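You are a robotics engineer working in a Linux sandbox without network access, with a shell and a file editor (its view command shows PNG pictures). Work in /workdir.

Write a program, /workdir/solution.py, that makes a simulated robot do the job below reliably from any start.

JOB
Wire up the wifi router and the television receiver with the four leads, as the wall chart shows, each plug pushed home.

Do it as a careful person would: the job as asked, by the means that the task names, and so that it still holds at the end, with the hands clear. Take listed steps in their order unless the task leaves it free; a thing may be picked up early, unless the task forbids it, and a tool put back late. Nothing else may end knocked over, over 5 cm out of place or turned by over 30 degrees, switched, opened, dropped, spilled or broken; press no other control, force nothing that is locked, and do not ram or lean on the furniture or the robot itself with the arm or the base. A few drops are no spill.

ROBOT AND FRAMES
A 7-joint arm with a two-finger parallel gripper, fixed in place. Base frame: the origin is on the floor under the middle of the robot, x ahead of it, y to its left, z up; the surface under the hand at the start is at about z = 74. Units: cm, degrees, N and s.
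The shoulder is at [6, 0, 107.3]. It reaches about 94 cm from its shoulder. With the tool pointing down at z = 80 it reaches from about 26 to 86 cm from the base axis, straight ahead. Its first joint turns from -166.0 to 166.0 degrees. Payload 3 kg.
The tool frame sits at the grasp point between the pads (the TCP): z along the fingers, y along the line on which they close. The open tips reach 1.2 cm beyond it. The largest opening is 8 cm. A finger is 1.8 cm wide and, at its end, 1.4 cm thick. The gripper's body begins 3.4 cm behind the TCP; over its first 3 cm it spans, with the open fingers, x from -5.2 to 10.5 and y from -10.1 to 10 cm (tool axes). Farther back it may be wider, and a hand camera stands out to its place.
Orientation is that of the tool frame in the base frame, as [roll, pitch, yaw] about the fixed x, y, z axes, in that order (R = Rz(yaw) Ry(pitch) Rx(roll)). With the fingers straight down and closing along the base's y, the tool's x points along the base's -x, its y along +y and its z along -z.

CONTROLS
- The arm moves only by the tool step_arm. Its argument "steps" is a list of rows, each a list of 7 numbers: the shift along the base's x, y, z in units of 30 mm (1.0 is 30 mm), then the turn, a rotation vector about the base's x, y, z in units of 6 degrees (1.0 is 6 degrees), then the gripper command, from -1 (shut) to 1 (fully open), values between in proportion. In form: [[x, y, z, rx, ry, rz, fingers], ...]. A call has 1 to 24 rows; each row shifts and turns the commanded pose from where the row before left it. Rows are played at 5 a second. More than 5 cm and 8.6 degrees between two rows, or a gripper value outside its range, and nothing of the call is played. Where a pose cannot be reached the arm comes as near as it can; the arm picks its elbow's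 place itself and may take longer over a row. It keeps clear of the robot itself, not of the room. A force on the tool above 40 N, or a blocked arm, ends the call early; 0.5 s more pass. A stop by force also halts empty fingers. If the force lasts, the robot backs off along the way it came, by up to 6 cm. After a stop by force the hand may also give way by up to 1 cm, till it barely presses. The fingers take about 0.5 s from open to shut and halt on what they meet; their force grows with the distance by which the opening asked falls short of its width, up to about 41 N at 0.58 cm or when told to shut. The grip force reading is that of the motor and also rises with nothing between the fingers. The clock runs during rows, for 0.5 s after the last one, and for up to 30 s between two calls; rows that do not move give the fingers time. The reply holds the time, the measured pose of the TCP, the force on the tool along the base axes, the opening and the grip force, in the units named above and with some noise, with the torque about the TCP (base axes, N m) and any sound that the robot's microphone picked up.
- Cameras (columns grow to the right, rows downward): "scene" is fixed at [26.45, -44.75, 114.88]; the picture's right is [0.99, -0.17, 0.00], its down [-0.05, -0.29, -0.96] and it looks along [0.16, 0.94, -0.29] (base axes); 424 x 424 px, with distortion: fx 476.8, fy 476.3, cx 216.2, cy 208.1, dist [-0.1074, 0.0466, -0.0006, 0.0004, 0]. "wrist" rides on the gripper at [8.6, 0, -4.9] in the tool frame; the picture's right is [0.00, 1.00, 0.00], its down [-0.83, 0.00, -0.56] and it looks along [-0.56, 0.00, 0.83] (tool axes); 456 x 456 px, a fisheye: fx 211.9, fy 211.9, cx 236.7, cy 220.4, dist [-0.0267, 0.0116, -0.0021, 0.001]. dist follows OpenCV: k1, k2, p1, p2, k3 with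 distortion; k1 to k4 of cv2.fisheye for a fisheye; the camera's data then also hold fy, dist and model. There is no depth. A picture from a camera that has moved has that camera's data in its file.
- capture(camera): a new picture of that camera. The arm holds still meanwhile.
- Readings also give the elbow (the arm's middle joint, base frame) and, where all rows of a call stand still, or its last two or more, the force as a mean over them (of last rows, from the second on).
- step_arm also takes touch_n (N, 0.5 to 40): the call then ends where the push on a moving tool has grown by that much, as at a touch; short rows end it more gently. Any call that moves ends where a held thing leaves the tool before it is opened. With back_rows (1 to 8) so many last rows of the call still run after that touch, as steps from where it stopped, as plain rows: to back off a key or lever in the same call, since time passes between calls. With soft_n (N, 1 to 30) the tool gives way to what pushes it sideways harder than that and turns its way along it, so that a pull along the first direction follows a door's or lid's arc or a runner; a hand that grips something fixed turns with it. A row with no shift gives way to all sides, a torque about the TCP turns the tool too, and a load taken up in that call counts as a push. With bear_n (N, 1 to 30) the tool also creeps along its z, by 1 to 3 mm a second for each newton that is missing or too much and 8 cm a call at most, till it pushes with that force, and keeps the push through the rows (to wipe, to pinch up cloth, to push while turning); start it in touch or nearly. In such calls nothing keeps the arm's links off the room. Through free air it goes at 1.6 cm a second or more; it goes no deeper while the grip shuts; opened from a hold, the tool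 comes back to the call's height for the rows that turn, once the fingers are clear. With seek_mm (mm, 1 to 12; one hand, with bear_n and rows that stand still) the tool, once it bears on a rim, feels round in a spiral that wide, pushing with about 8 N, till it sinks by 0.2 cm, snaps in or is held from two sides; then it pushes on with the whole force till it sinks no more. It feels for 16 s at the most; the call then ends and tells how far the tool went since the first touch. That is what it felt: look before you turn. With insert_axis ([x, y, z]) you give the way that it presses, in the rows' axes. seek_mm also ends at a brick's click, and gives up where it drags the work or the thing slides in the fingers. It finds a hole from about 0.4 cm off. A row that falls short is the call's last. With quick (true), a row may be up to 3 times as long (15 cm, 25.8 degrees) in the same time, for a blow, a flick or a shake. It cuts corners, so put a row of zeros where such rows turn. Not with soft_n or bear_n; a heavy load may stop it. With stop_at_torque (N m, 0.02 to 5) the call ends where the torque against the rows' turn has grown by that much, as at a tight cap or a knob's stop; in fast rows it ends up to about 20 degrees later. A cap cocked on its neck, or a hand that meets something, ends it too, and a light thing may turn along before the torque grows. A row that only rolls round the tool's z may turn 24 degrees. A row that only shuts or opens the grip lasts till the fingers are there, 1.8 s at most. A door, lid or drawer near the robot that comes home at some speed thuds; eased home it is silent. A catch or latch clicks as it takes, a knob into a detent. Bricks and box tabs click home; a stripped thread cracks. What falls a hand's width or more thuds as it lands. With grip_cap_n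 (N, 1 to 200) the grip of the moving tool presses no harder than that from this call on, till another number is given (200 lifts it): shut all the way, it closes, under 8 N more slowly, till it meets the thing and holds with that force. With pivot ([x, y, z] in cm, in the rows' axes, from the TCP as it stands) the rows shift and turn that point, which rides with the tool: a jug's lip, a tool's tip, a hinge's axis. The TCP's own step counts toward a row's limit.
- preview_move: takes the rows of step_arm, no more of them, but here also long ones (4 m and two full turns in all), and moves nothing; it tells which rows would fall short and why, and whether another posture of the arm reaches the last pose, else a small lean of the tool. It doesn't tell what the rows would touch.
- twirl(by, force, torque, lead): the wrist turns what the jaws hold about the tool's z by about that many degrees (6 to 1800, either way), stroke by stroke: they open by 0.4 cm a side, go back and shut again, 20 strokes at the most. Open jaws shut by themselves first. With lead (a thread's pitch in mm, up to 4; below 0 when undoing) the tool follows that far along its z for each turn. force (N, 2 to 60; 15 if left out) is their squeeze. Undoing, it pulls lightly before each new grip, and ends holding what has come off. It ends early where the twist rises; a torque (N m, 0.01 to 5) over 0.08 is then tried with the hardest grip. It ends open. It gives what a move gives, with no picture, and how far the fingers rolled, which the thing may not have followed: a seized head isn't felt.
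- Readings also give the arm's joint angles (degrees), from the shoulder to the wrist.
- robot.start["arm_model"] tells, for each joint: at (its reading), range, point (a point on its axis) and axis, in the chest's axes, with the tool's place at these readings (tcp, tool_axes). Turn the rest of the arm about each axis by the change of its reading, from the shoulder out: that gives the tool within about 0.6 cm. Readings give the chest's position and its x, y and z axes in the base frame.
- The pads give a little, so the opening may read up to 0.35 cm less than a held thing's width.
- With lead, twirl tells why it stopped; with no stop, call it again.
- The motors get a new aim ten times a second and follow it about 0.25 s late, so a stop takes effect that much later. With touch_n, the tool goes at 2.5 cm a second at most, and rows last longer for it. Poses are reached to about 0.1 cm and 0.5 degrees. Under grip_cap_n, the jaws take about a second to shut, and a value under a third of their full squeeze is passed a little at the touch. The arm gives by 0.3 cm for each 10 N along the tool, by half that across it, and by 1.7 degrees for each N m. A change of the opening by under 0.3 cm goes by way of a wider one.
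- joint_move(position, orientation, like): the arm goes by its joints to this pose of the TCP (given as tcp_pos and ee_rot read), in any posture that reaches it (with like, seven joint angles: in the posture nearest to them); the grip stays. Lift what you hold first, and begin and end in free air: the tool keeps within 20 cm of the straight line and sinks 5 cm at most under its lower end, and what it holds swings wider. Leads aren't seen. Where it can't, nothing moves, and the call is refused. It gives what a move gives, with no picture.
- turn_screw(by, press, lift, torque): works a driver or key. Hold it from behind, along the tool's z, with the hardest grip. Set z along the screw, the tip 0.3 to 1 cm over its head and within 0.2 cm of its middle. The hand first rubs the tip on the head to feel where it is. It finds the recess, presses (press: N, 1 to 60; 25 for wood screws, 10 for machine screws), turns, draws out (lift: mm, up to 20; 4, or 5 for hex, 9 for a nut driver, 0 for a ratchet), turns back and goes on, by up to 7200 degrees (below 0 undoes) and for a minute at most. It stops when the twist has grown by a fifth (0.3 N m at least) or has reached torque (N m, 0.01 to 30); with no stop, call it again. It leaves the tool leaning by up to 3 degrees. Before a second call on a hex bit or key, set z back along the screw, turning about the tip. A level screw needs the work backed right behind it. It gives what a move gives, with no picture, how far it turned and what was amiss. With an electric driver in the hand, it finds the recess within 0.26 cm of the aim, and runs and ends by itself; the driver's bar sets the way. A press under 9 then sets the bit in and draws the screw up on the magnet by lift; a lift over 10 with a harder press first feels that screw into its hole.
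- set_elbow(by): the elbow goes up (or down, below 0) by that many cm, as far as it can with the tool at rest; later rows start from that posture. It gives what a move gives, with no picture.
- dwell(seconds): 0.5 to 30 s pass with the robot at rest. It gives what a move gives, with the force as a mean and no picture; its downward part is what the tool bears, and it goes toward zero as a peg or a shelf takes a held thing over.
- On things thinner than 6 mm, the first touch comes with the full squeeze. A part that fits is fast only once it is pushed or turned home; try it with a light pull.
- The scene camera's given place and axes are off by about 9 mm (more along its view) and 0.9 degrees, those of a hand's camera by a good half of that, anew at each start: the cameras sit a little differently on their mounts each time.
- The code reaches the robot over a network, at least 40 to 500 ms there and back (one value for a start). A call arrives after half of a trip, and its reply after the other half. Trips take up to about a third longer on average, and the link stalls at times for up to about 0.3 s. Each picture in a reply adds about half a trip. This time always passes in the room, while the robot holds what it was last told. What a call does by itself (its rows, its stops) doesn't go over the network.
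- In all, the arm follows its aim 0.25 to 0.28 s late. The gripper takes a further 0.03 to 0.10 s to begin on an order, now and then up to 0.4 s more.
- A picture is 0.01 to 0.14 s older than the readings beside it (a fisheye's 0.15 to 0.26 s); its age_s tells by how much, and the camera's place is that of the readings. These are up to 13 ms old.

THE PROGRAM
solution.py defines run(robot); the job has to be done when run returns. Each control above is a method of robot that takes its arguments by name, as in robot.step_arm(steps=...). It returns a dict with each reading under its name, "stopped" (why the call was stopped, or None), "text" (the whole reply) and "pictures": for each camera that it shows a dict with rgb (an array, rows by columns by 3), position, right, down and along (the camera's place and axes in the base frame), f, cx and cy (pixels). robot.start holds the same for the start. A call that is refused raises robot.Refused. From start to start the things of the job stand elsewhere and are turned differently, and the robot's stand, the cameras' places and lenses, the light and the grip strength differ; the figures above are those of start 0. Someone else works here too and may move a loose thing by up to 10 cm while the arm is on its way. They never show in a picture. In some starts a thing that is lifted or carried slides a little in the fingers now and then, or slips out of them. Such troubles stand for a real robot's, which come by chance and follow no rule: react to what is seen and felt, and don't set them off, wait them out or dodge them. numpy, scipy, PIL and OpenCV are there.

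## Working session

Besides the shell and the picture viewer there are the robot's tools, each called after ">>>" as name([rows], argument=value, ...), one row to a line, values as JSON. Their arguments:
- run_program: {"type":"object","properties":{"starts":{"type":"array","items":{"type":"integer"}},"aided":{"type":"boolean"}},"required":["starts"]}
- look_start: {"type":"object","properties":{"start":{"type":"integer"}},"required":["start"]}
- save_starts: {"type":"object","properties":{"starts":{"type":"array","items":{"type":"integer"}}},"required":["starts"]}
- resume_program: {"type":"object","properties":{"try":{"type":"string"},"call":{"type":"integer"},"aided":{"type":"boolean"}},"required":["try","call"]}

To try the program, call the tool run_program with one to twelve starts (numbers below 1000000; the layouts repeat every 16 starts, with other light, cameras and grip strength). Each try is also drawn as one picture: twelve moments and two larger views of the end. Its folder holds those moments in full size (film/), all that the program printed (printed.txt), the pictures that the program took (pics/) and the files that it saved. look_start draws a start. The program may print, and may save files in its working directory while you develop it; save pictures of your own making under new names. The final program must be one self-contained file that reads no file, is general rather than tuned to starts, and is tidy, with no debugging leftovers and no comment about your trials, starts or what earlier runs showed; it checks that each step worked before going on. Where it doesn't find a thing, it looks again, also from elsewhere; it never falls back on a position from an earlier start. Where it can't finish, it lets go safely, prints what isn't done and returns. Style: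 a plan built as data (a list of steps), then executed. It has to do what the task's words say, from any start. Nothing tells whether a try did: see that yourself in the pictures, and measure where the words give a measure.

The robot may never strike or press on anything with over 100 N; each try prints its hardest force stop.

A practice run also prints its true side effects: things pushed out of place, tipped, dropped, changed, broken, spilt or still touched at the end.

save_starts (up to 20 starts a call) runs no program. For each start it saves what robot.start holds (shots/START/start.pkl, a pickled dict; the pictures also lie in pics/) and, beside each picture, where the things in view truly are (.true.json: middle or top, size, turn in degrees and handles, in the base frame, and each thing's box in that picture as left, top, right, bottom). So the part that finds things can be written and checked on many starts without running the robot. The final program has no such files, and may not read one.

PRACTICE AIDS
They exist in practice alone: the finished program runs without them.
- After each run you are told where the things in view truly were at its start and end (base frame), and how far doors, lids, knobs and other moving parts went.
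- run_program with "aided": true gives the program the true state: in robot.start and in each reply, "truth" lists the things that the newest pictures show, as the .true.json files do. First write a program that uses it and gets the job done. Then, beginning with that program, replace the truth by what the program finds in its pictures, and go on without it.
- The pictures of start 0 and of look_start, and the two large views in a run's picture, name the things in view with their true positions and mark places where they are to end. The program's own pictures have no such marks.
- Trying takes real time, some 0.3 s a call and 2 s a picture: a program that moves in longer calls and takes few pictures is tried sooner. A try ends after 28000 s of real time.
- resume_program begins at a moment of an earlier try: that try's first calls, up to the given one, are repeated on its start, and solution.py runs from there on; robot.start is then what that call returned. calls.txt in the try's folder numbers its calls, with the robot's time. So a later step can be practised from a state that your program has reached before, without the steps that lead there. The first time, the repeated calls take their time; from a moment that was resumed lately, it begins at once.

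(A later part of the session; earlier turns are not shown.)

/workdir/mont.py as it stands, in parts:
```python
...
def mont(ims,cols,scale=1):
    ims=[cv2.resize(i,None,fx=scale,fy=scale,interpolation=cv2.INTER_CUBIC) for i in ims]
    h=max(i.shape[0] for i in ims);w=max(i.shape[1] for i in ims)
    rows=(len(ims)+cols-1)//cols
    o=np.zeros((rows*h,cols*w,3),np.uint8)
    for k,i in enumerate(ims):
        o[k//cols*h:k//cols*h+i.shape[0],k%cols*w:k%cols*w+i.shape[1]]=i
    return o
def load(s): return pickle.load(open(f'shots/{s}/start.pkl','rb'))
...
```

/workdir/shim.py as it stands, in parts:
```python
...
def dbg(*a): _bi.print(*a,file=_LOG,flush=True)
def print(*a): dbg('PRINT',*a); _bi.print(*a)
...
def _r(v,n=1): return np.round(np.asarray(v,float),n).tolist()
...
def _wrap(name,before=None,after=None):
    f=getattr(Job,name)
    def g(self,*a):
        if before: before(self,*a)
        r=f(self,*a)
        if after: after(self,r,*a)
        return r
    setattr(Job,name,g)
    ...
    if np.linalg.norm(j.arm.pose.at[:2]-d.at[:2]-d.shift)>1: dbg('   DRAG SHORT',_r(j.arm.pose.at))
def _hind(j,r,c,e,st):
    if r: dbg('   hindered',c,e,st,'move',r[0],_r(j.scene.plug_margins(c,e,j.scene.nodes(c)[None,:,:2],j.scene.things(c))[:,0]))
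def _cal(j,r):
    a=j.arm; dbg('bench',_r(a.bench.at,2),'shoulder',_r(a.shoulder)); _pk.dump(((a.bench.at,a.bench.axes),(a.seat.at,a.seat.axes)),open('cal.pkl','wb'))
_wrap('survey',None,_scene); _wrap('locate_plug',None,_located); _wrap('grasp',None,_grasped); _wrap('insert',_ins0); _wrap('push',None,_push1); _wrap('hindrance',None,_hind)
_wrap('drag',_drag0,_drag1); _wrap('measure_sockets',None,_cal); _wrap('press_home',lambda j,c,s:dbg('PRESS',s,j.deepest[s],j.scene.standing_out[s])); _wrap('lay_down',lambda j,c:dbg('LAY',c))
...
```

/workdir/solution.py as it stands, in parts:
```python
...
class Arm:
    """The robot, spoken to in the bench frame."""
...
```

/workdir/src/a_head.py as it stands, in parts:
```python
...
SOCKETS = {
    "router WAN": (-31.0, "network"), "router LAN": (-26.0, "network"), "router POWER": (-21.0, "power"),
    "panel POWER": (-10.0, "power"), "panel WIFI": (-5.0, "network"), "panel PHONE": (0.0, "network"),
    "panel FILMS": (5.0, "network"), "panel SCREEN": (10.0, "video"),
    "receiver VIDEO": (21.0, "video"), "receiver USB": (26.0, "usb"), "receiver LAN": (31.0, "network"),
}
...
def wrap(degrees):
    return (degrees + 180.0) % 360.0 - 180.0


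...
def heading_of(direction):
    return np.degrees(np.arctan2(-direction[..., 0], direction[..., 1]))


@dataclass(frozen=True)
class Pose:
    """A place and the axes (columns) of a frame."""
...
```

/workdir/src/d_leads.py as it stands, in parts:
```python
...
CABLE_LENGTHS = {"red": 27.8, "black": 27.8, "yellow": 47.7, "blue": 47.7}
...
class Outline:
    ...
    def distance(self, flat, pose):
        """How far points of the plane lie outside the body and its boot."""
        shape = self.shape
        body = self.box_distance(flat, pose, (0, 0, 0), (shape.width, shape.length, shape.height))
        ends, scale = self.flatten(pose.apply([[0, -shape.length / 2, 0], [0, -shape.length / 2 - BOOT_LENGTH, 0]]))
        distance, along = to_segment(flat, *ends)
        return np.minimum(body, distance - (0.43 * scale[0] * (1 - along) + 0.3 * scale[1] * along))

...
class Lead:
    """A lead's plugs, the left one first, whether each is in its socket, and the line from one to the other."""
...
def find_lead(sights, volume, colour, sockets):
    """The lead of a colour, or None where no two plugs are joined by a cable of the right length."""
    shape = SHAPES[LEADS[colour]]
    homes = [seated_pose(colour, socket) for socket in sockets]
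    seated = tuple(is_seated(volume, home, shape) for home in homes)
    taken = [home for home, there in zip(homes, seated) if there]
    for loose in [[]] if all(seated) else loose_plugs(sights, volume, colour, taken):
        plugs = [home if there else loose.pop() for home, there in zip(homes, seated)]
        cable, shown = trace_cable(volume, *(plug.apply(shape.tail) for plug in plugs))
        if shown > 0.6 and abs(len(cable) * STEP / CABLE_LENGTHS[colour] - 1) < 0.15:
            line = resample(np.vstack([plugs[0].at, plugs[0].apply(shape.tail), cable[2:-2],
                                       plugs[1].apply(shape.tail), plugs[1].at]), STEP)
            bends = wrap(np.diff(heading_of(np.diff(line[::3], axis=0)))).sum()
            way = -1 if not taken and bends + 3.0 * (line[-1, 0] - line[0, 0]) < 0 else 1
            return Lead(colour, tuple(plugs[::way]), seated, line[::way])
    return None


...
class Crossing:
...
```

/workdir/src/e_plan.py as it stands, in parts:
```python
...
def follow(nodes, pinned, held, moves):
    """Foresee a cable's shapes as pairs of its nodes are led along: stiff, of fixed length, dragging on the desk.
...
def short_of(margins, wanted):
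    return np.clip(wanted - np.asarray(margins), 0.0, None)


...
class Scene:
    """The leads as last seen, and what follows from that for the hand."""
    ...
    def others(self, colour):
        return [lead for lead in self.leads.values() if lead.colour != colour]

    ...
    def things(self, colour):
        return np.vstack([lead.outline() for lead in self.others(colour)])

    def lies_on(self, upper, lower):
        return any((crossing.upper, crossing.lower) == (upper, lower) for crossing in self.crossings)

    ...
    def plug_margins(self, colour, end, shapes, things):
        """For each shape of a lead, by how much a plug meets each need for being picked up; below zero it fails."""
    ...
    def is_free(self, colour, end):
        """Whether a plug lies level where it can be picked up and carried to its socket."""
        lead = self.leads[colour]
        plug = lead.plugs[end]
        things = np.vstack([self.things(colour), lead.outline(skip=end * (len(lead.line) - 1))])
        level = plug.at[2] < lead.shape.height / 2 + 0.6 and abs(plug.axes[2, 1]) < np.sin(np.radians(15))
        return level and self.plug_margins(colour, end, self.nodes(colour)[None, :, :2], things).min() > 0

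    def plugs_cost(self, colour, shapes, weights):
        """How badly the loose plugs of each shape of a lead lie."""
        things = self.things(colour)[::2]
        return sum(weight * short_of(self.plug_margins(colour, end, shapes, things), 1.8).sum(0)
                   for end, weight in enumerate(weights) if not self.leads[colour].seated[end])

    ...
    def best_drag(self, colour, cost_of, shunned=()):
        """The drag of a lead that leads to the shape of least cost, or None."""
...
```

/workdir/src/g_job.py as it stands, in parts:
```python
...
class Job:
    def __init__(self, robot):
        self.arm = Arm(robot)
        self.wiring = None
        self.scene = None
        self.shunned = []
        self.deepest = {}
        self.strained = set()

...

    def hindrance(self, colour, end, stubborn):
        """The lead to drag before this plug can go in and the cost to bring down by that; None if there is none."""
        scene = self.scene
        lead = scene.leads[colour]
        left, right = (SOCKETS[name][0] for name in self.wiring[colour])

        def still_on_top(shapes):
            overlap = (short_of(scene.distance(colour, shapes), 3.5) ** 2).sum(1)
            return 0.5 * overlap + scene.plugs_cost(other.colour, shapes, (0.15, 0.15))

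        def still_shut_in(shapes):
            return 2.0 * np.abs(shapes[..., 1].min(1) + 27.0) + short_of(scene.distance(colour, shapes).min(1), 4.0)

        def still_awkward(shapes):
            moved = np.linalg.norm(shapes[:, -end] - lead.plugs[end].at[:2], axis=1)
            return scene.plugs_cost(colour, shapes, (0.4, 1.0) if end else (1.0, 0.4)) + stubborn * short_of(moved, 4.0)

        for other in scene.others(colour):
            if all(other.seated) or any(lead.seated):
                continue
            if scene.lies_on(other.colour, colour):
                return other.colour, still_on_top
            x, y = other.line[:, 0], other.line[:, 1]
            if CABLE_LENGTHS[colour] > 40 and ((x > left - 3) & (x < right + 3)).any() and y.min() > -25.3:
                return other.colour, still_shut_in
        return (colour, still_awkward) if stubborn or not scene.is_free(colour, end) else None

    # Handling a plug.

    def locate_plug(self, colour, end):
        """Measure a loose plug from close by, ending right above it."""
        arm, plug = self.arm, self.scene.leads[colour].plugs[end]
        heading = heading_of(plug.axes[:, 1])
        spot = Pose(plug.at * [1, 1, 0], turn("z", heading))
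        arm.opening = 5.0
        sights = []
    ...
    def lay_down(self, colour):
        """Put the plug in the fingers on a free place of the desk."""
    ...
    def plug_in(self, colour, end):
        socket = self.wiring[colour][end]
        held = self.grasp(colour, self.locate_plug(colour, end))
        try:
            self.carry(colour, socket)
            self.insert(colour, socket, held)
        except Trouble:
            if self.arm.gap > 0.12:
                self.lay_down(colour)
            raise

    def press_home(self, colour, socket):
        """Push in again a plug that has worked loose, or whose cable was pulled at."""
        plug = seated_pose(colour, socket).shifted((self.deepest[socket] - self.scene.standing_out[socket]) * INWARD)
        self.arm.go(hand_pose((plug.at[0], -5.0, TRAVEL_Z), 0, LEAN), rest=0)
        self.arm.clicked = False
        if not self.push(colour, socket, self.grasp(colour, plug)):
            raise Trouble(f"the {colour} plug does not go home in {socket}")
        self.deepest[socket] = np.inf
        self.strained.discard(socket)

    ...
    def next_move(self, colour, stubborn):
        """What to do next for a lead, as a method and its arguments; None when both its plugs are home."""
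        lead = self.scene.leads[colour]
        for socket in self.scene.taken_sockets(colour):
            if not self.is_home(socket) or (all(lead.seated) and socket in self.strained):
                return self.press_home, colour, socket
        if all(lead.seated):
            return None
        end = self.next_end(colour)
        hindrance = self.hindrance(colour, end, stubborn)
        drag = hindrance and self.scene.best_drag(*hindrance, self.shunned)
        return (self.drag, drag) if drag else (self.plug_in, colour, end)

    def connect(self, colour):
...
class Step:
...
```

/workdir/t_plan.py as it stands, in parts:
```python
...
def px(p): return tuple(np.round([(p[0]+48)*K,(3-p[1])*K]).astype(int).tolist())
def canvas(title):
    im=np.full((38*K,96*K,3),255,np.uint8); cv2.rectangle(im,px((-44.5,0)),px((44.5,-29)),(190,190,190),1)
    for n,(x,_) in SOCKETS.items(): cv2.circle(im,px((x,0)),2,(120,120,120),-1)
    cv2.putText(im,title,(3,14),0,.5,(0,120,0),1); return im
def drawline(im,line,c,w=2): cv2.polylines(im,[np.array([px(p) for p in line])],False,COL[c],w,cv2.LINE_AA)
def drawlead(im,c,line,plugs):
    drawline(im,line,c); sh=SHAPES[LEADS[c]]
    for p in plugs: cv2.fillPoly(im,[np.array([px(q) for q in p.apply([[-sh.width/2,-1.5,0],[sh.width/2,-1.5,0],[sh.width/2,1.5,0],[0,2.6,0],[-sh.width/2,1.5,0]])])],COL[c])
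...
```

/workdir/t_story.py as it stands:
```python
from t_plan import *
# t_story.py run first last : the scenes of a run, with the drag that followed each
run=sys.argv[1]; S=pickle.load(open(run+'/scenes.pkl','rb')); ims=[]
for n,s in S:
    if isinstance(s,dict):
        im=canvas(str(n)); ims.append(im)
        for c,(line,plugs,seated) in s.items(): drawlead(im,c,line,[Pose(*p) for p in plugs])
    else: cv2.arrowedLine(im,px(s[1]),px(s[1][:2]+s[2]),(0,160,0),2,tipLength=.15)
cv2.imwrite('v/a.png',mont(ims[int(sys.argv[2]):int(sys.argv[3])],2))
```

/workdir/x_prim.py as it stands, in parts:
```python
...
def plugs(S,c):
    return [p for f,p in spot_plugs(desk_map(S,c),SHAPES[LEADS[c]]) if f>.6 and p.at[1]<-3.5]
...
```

```bash
cd /workdir && python - <<'E'
def sub(f,a,b):
    s=open(f).read(); assert s.count(a)==1,(f,a,s.count(a)); open(f,'w').write(s.replace(a,b))
G='src/g_job.py'
s=open(G).read(); a=s.index("    def hindrance"); b=s.index("    # Handling a plug.")
s=s[:a]+'''    def hindrances(self, colour, end, stubborn):
        """The leads to drag before this plug can go in, the most pressing first, each with a cost to bring down."""
        scene = self.scene
        lead = scene.leads[colour]
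        spot = lead.plugs[end].at[:2]
        left, right = (SOCKETS[name][0] for name in self.wiring[colour])
        loose = [other for other in scene.others(colour) if not all(other.seated)]

        def still_on_top(shapes):
            overlap = (short_of(scene.distance(colour, shapes), 3.5) ** 2).sum(1)
            return 0.5 * overlap + scene.plugs_cost(other.colour, shapes, (0.15, 0.15))

        def still_shut_in(shapes):
            return 2.0 * np.abs(shapes[..., 1].min(1) + 27.0) + short_of(scene.distance(colour, shapes).min(1), 4.0)

        def still_beside(shapes):
            room = np.linalg.norm(shapes - spot, axis=-1).min(1)
            return 2.0 * short_of(room, 6.0) + scene.plugs_cost(other.colour, shapes, (0.15, 0.15))

        def still_awkward(shapes):
            moved = np.linalg.norm(shapes[:, -end] - spot, axis=1)
            return scene.plugs_cost(colour, shapes, (0.4, 1.0) if end else (1.0, 0.4)) + stubborn * short_of(moved, 4.0)

        for other in [] if any(lead.seated) else loose:
            x, y = other.line[:, 0], other.line[:, 1]
            if scene.lies_on(other.colour, colour):
                yield other.colour, still_on_top
            elif CABLE_LENGTHS[colour] > 40 and ((x > left - 3) & (x < right + 3)).any() and y.min() > -25.3:
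                yield other.colour, still_shut_in
        if stubborn or not scene.is_free(colour, end):
            for other in loose if len(self.dragged_at) % 2 else []:
                if scene.distance(other.colour, spot) < 3.5:
                    yield other.colour, still_beside
            yield colour, still_awkward

'''+s[b:]
s=s.replace('self.shunned','self.dragged_at')
open(G,'w').write(s)
sub(G,"""        hindrance = self.hindrance(colour, end, stubborn)
        drag = hindrance and self.scene.best_drag(*hindrance, self.dragged_at)
        return (self.drag, drag) if drag else (self.plug_in, colour, end)
""","""        for hindrance in self.hindrances(colour, end, stubborn):
            drag = self.scene.best_drag(*hindrance, self.dragged_at)
            if drag:
                return self.drag, drag
        return self.plug_in, colour, end
""")
sub(G,"""                self.lay_down(colour)
            raise
""","""                self.lay_down(colour)
            raise
        self.dragged_at = []
        if not self.arm.clicked:
            self.doubtful.add(socket)
""")
s=open(G).read().replace('self.strained','self.doubtful').replace('"""Push in again a plug that has worked loose, or whose cable was pulled at."""','"""Push in again a plug that has worked loose, did not click or had its cable pulled at."""'); open(G,'w').write(s)
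sub('shim.py',"""def _hind(j,r,c,e,st):
    if r: dbg('   hindered',c,e,st,'move',r[0],_r(j.scene.plug_margins(c,e,j.scene.nodes(c)[None,:,:2],j.scene.things(c))[:,0]))
""","""_hindrances=Job.hindrances
def _hind(j,c,e,st):
    for r in _hindrances(j,c,e,st):
        dbg('   hindered',c,e,st,'move',r[0],r[1].__name__,_r(j.scene.plug_margins(c,e,j.scene.nodes(c)[None,:,:2],j.scene.things(c))[:,0])); yield r
Job.hindrances=_hind
""")
sub('shim.py',"; _wrap('hindrance',None,_hind)","")
E
cat > t_alt.py <<'E'
from t_plan import *
run='runs/013_start59'; S=[s for s in pickle.load(open(run+'/scenes.pkl','rb')) if isinstance(s[1],dict)]; ims=[]
for n,s in S[8:16]:
    leads={c:Lead(c,tuple(Pose(*p) for p in plugs),seated,line) for c,(line,plugs,seated) in s.items()}
    job=Job.__new__(Job); job.wiring=W; job.scene=sc=Scene(leads,[Crossing('yellow','blue',p) for p in leads['yellow'].line if Scene(leads,[],{},W,None).distance('blue',p[:2])<.25][::2],{},W,np.array([3.4,-59.8])); job.dragged_at=[np.zeros(3)]
    im=canvas(str(n)); ims.append(im)
    for c,l in leads.items(): drawlead(im,c,l.line,l.plugs)
    for h in job.hindrances('yellow',1,False):
        d=sc.best_drag(*h); print(n,h[0],h[1].__name__,d and (d.at.round(1),d.lift,d.shift.round(1)))
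        if d:
            cv2.arrowedLine(im,px(d.at),px(d.at[:2]+d.shift),(0,160,0),2,tipLength=.15)
            nodes=sc.nodes(d.colour)[:,:2]; m=np.linalg.norm((nodes[1:]+nodes[:-1])/2-d.at[:2],axis=1).argmin(); k=int(round(np.linalg.norm(d.shift)/2))
            drawline(im,follow(nodes,leads[d.colour].seated,np.array([m]),[d.shift[None]/k]*k)[-1,0],d.colour,1); break
cv2.imwrite('v/a.png',mont(ims,2))
E
python t_alt.py
```

```text
264 blue still_beside (array([-26.7, -22.2,   0.3]), 0.3, array([-5.7, -5.7]))
287 blue still_beside (array([ -5.9, -13.1,   0.3]), 4.0, array([ 5. , -8.7]))
309 blue still_beside (array([ -7.7, -20. ,   0.3]), 4.0, array([-0., -8.]))
328 blue still_beside (array([ -7.7, -20. ,   0.3]), 4.0, array([-0., -8.]))
352 blue still_beside (array([ -7.7, -20. ,   0.3]), 4.0, array([-0., -8.]))
376 blue still_beside (array([ -5.8, -15. ,   0.3]), 4.0, array([ -0., -10.]))
400 blue still_beside (array([ -5.9, -15. ,   0.3]), 4.0, array([-2.6, -9.7]))
424 blue still_beside (array([-10.4, -22.3,   0.3]), 4.0, array([10.4, -6. ]))
```

View /workdir/v/a.png

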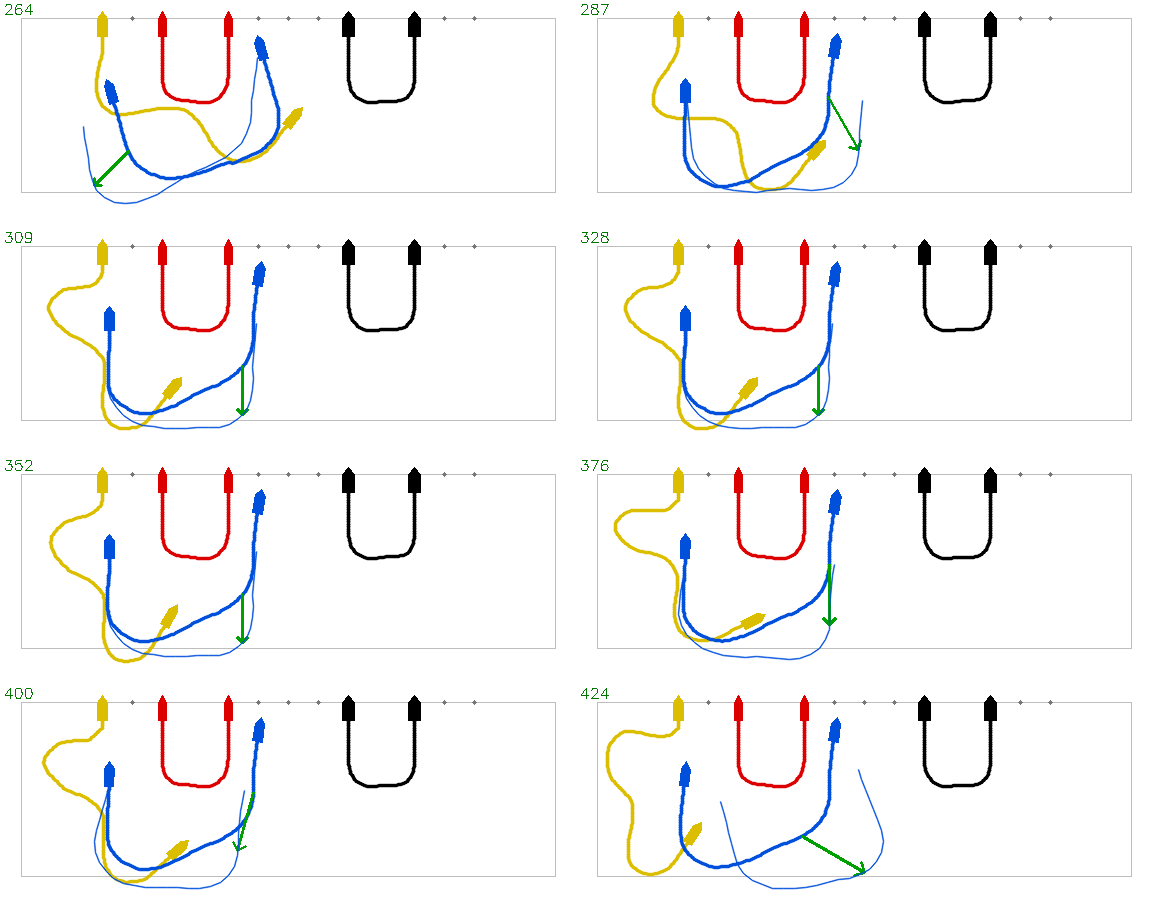

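```bash
cd /workdir && sed -i 's/2.0 \* short_of(room, 6.0)/2.0 * short_of(room, 4.8)/' src/g_job.py && python t_alt.py && sed -n '283,290p' runs/013_start59/calls.txt && python - <<'E'
import pickle,numpy as np
(b,s)=pickle.load(open('/workdir/runs/013_start59/cal.pkl','rb'))
open('/workdir/resume.py','w').write(f'''
# ---- resume (development only)
def _prep(job):
    a=job.arm; a.robot.start['pictures']={{}}
    a.bench=Pose(np.array({b[0].tolist()}),np.array({b[1].tolist()})); a.seat=Pose(np.array({s[0].tolist()}),np.array({s[1].tolist()}))
    job.wiring={{'red':['router POWER','panel POWER'],'black':['panel SCREEN','receiver VIDEO'],'yellow':['router WAN','panel WIFI'],'blue':['panel FILMS','receiver LAN']}}
    _cal(job,None)
    return [Step("find the leads", job.survey, vital=True)]
preparation=_prep
Arm.shoulder=property(lambda a:np.array([3.4,-59.8]))
''')
E
cat src/*.py shim.py resume.py > solution.py; grep -n "^26[0-5]\|^ *26[0-5]" runs/013_start59/calls.txt
```

```text
264 blue still_beside (array([-26.7, -22.2,   0.3]), 0.3, array([-5.7, -5.7]))
287 blue still_beside (array([ -5.9, -13.1,   0.3]), 4.0, array([ 4. , -6.9]))
309 blue still_beside (array([ -7.7, -20. ,   0.3]), 4.0, array([ 1.6, -5.8]))
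328 blue still_beside (array([ -7.7, -20. ,   0.3]), 4.0, array([ 1.6, -5.8]))
352 blue still_beside (array([ -7.7, -20. ,   0.3]), 4.0, array([ 1.6, -5.8]))
376 blue still_beside (array([ -8.9, -21.3,   0.3]), 4.0, array([ 7.1, -7.1]))
400 blue still_beside (array([ -5.9, -15. ,   0.3]), 4.0, array([-0., -8.]))
424 blue still_beside (array([-10.4, -22.3,   0.3]), 4.0, array([ 9.7, -2.6]))
283 636.1 s capture
284 639.0 s step_arm
285 639.4 s capture
286 642.3 s step_arm
287 642.7 s capture
288 651.9 s step_arm
289 652.3 s capture
290 655.8 s step_arm
260:260 583.3 s joint_move
261:261 586.4 s step_arm
262:262 586.8 s capture
263:263 589.8 s step_arm
264:264 590.2 s capture
265:265 599.0 s step_arm
```

>>> resume_program(try="013_start59", call=263)

```text
start 59: the program ran to its end; ended at 1214 s after 288 calls; force stops 0; side effects: none; picture: runs/014_start59/film.png
truly, at the start (base frame, cm): yellow lead middle [46.6, 20.7, 74.3]; yellow plug middle [46.3, 35.1, 74.7], turned -50.0 degrees; yellow plug middle [63.0, 15.1, 74.7], turned -50.0 degrees; blue lead middle [21.5, 39.8, 74.3]; blue plug middle [16.0, 56.7, 74.7], turned -29.0 degrees; blue plug middle [38.8, 44.1, 74.7], turned -29.0 degrees; red lead middle [19.2, 43.4, 74.3]; red plug middle [23.4, 52.6, 74.6], turned -57.0 degrees; red plug middle [29.4, 43.4, 74.6], turned -57.0 degrees; black lead middle [36.2, 20.9, 74.3]; black plug middle [41.2, 29.9, 74.6], turned -62.0 degrees; black plug middle [46.4, 20.2, 74.7], turned -62.0 degrees
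truly, at the end (base frame, cm): yellow lead middle [24.1, 50.6, 76.0]; yellow plug middle [22.9, 65.6, 77.6], turned -44.0 degrees; yellow plug middle [41.3, 47.3, 77.6], turned -45.0 degrees; blue lead middle [49.3, 22.4, 75.4]; blue plug middle [48.3, 40.2, 77.6], turned -45.0 degrees; blue plug middle [66.7, 21.8, 77.6], turned -45.0 degrees; red lead middle [27.7, 48.7, 76.0]; red plug middle [29.8, 58.4, 77.6], turned -45.0 degrees; red plug middle [37.6, 50.7, 77.6], turned -45.0 degrees; black lead middle [49.6, 26.5, 76.6]; black plug middle [51.7, 36.5, 77.6], turned -44.0 degrees; black plug middle [59.5, 28.7, 77.6], turned -45.0 degrees
Done: all eight plugs are home.
```

```bash
cd /workdir; cut -c1-220 runs/014_start59/dbg.txt; python t_story.py runs/014_start59 0 10
```

```text
bench [45.86, 44.65, 74.04] shoulder [3.4, -59.8]
[14 612s] scene red IN IN | bla IN IN | yel IN 1,-17,0.7/-40,2,3 | blu -30,-13,0.7/17,0,7 -4,-5,0.8/16,1,3 ['yel>blu', 'yel>blu']
   hindered yellow 1 False move yellow still_awkward [-0.8, 8.5, 2.9, 10.4, 4.0, 3.0]
[14 612s] drag ('yellow', [-22.5, -15.2, 0.5], 101, 4.0, [-9.7, -2.6])
[37 662s] scene red IN IN | bla IN IN | yel IN -12,-26,0.8/-37,2,-5 | blu -30,-13,0.8/2,0,10 -5,-5,0.8/-5,1,8 ['yel>blu', 'yel>blu']
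   hindered yellow 1 False move blue still_beside [-0.8, 17.7, 0.2, 1.6, 4.3, 3.0]
[37 662s] drag ('blue', [-5.5, -15.0, 0.3], -3, 4.0, [-0.0, -10.0])
[60 711s] scene red IN IN | bla IN IN | yel IN -12,-26,0.7/-37,1,-5 | blu -30,-13,0.8/2,0,9 -4,-15,0.7/-5,-0,6 ['yel>blu', 'yel>blu', 'blu>yel']
   hindered yellow 1 False move yellow still_awkward [2.2, 18.0, -0.0, 1.3, 4.3, 3.0]
[60 711s] drag ('yellow', [-26.8, -18.8, 0.5], 68, 4.0, [-6.9, 4.0])
[82 760s] scene red IN IN | bla IN IN | yel IN -14,-25,0.8/-53,2,-4 | blu -30,-11,0.8/-16,-1,8 -5,-15,0.8/-12,1,6 ['yel>blu', 'yel>blu', 'blu>yel']
[88 772s] plug yellow 1 [-13.9, -25.1] -53.0 err None
[97 803s] push panel WIFI True True 1.5 [-0.07, 0.1, -0.01]
[113 830s] scene red IN IN | bla IN IN | yel IN IN | blu -30,-10,0.7/62,0,-6 -0,-2,0.8/52,0,-9 ['yel>red', 'yel>red', 'yel>blu', 'yel>blu', 'blu>yel']
PRESS router WAN 0.07500000000000051 0.10000000000000053
[118 853s] push router WAN True False 1.5 [-0.1, -0.01, 0.08]
[135 880s] scene red IN IN | bla IN IN | yel IN IN | blu -30,-10,0.8/62,-0,-6 -0,-2,0.8/52,1,-9 ['yel>red', 'yel>red', 'yel>blu', 'yel>blu', 'blu>yel']
   hindered blue 1 False move blue still_awkward [1.2, -7.4, 10.3, 25.3, 2.8, 3.0]
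[135 880s] drag ('blue', [5.0, -13.8, 0.7], -61, 4.0, [24.2, -14.0])
[159 938s] scene red IN IN | bla IN IN | yel IN IN | blu -8,-11,0.9/28,-4,9 29,-13,0.8/-19,1,-10 ['yel>red', 'yel>red', 'blu>yel']
[165 950s] plug blue 1 [28.5, -13.2] -18.0 err None
[173 975s] push receiver LAN True True 1.5 [-0.09, 0.11, -0.09]
[189 1001s] scene red IN IN | bla IN IN | yel IN IN | blu -8,-11,0.9/28,-4,8 IN ['yel>red', 'yel>red', 'blu>yel']
   hindered blue 0 False move blue still_awkward [-0.8, 4.0, 6.5, 16.4, 5.2, 3.0]
[189 1001s] drag ('blue', [0.6, -18.7, 0.4], 71, 4.0, [5.8, -1.6])
[211 1047s] scene red IN IN | bla IN IN | yel IN IN | blu -8,-12,1.0/56,-1,5 IN ['yel>red', 'yel>red', 'blu>yel']
   hindered blue 0 False move blue still_awkward [-1.2, 2.4, 5.9, 15.2, 2.4, 3.0]
[211 1047s] drag ('blue', [-4.4, -14.7, 0.7], 55, 4.0, [5.8, -1.6])
[234 1095s] scene red IN IN | bla IN IN | yel IN IN | blu -2,-14,0.7/52,-0,0 IN ['yel>red', 'yel>red']
[240 1106s] plug blue 0 [-2.2, -13.6] 52.0 err None
[248 1132s] push panel FILMS True True 1.53 [-0.12, 0.02, -0.08]
[265 1161s] scene red IN IN | bla IN IN | yel IN IN | blu IN IN ['yel>red', 'yel>red']
PRESS receiver LAN -0.22499999999999976 -0.19999999999999973
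[270 1182s] push receiver LAN True False 1.49 [-0.16, -0.03, 0.07]
[287 1208s] scene red IN IN | bla IN IN | yel IN IN | blu IN IN ['yel>red', 'yel>red']
PRINT Done: all eight plugs are home.
```

View /workdir/v/a.png

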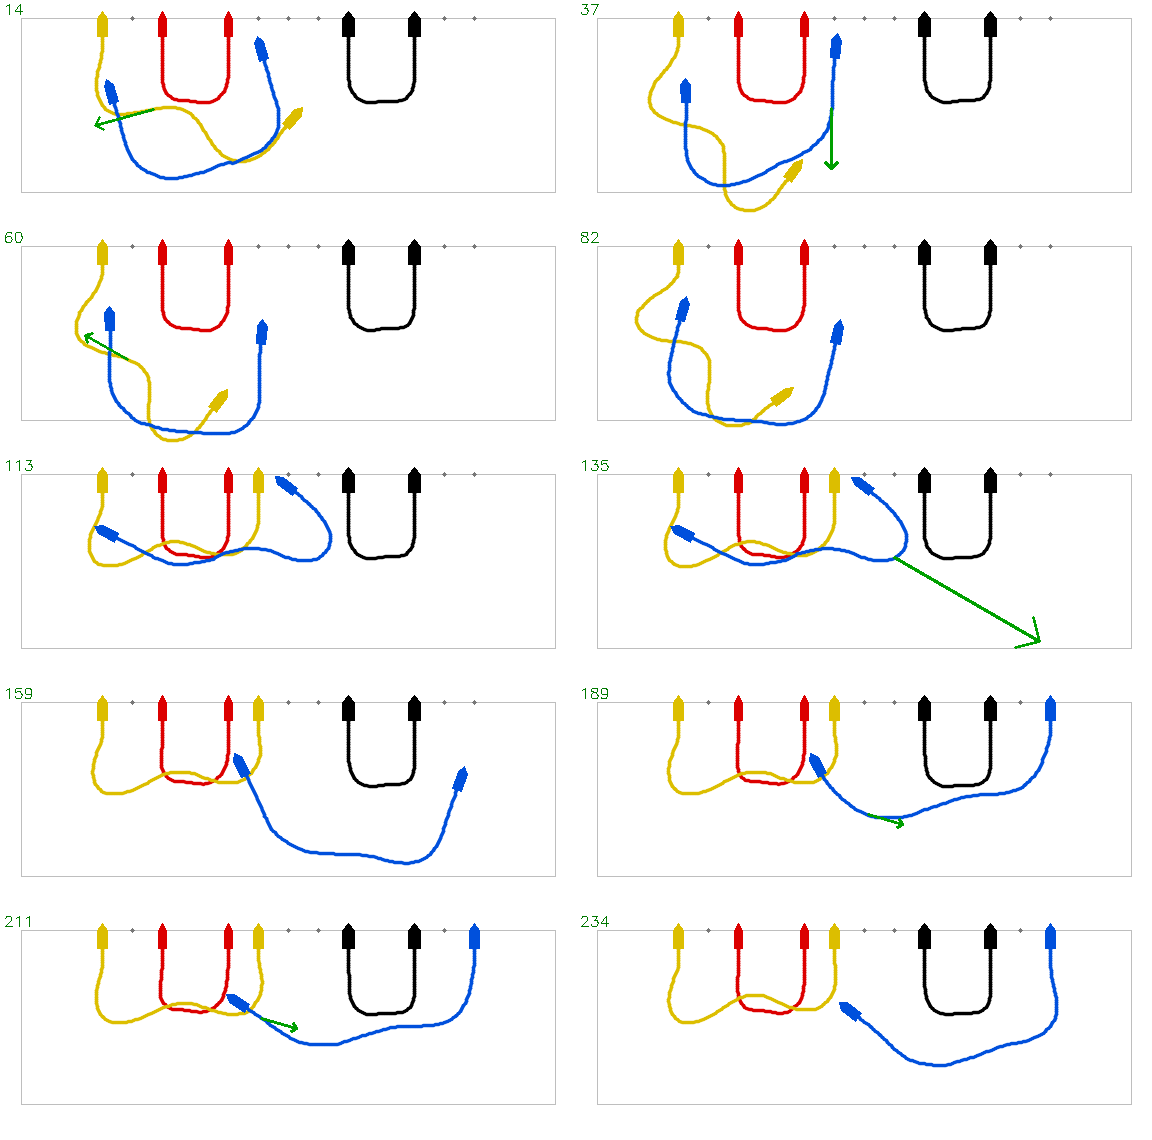

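```bash
cd /workdir && python - <<'E'
def sub(f,a,b):
    s=open(f).read(); assert s.count(a)==1,(f,a,s.count(a)); open(f,'w').write(s.replace(a,b))
G='src/g_job.py'
sub(G,"""            return 2.0 * short_of(room, 4.8) + scene.plugs_cost(other.colour, shapes, (0.15, 0.15))
""","""            passed_over = np.abs(winding(shapes - spot) - winding(other.line[:, :2] - spot)) > 180.0
            return 2.0 * short_of(room, 4.8) + 20.0 * passed_over + scene.plugs_cost(other.colour, shapes, (0.15, 0.15))
""")
sub('src/a_head.py',"@dataclass(frozen=True)\nclass Pose:",'''def winding(directions):
    """The angle through which a series of directions turns."""
    return wrap(np.diff(heading_of(directions))).sum(-1)


@dataclass(frozen=True)
class Pose:''')
sub('src/d_leads.py',"bends = wrap(np.diff(heading_of(np.diff(line[::3], axis=0)))).sum()","bends = winding(np.diff(line[::3], axis=0))")
E
awk 'length>120{print FILENAME": "FNR": "$0}' src/*.py
sed -i "s/^run='runs\/013_start59'.*/S=[s for run,a,b in (('runs\/013_start59',8,16),('runs\/014_start59',1,2)) for s in [s for s in pickle.load(open(run+'\/scenes.pkl','rb')) if isinstance(s[1],dict)][a:b]]; ims=[]/; s/S\[8:16\]/S/" t_alt.py; python t_alt.py
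```

```text
264 blue still_beside (array([-26.7, -22.2,   0.3]), 0.3, array([-5.7, -5.7]))
287 blue still_beside (array([-22. , -27.7,   0.5]), 0.3, array([-5.8,  1.6]))
309 blue still_beside (array([ -7.7, -20. ,   0.3]), 4.0, array([ 1.6, -5.8]))
328 blue still_beside (array([ -7.7, -20. ,   0.3]), 4.0, array([ 1.6, -5.8]))
352 blue still_beside (array([ -7.7, -20. ,   0.3]), 4.0, array([ 1.6, -5.8]))
376 blue still_beside (array([ -8.9, -21.3,   0.3]), 4.0, array([ 7.1, -7.1]))
400 blue still_beside (array([ -5.9, -15. ,   0.3]), 4.0, array([-0., -8.]))
424 blue still_beside (array([-13.8, -23.7,   0.3]), 4.0, array([-5.2, -3. ]))
37 blue still_beside (array([ -8.6, -21.3,   0.3]), 4.0, array([-3.5,  2. ]))
```

View /workdir/v/a.png

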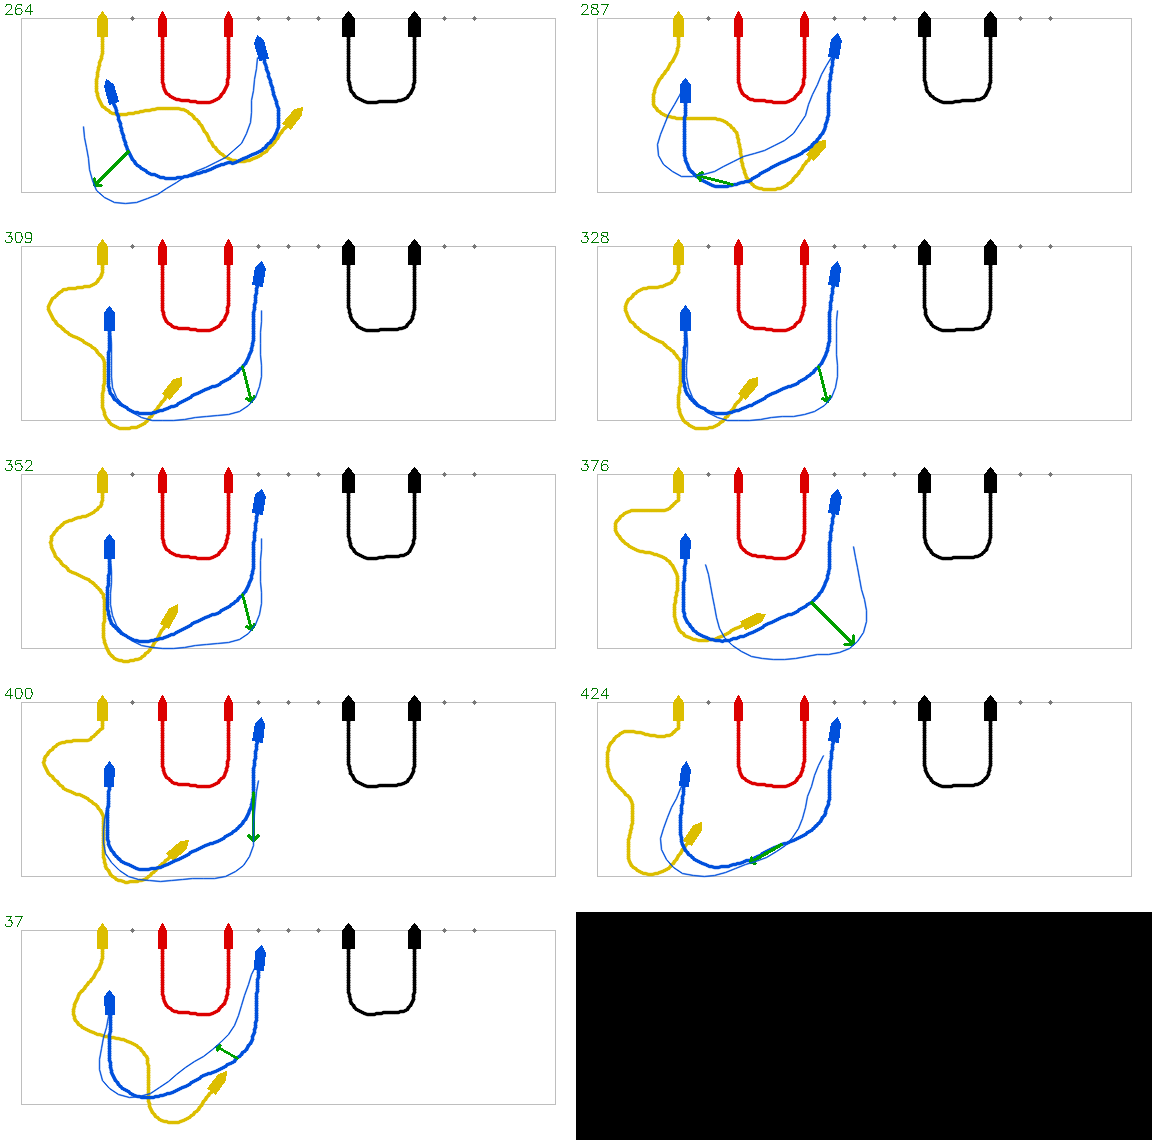

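```bash
cd /workdir && cat src/*.py shim.py > solution.py && python -c "import ast;ast.parse(open('solution.py').read())"
```

```text
(no output)
```

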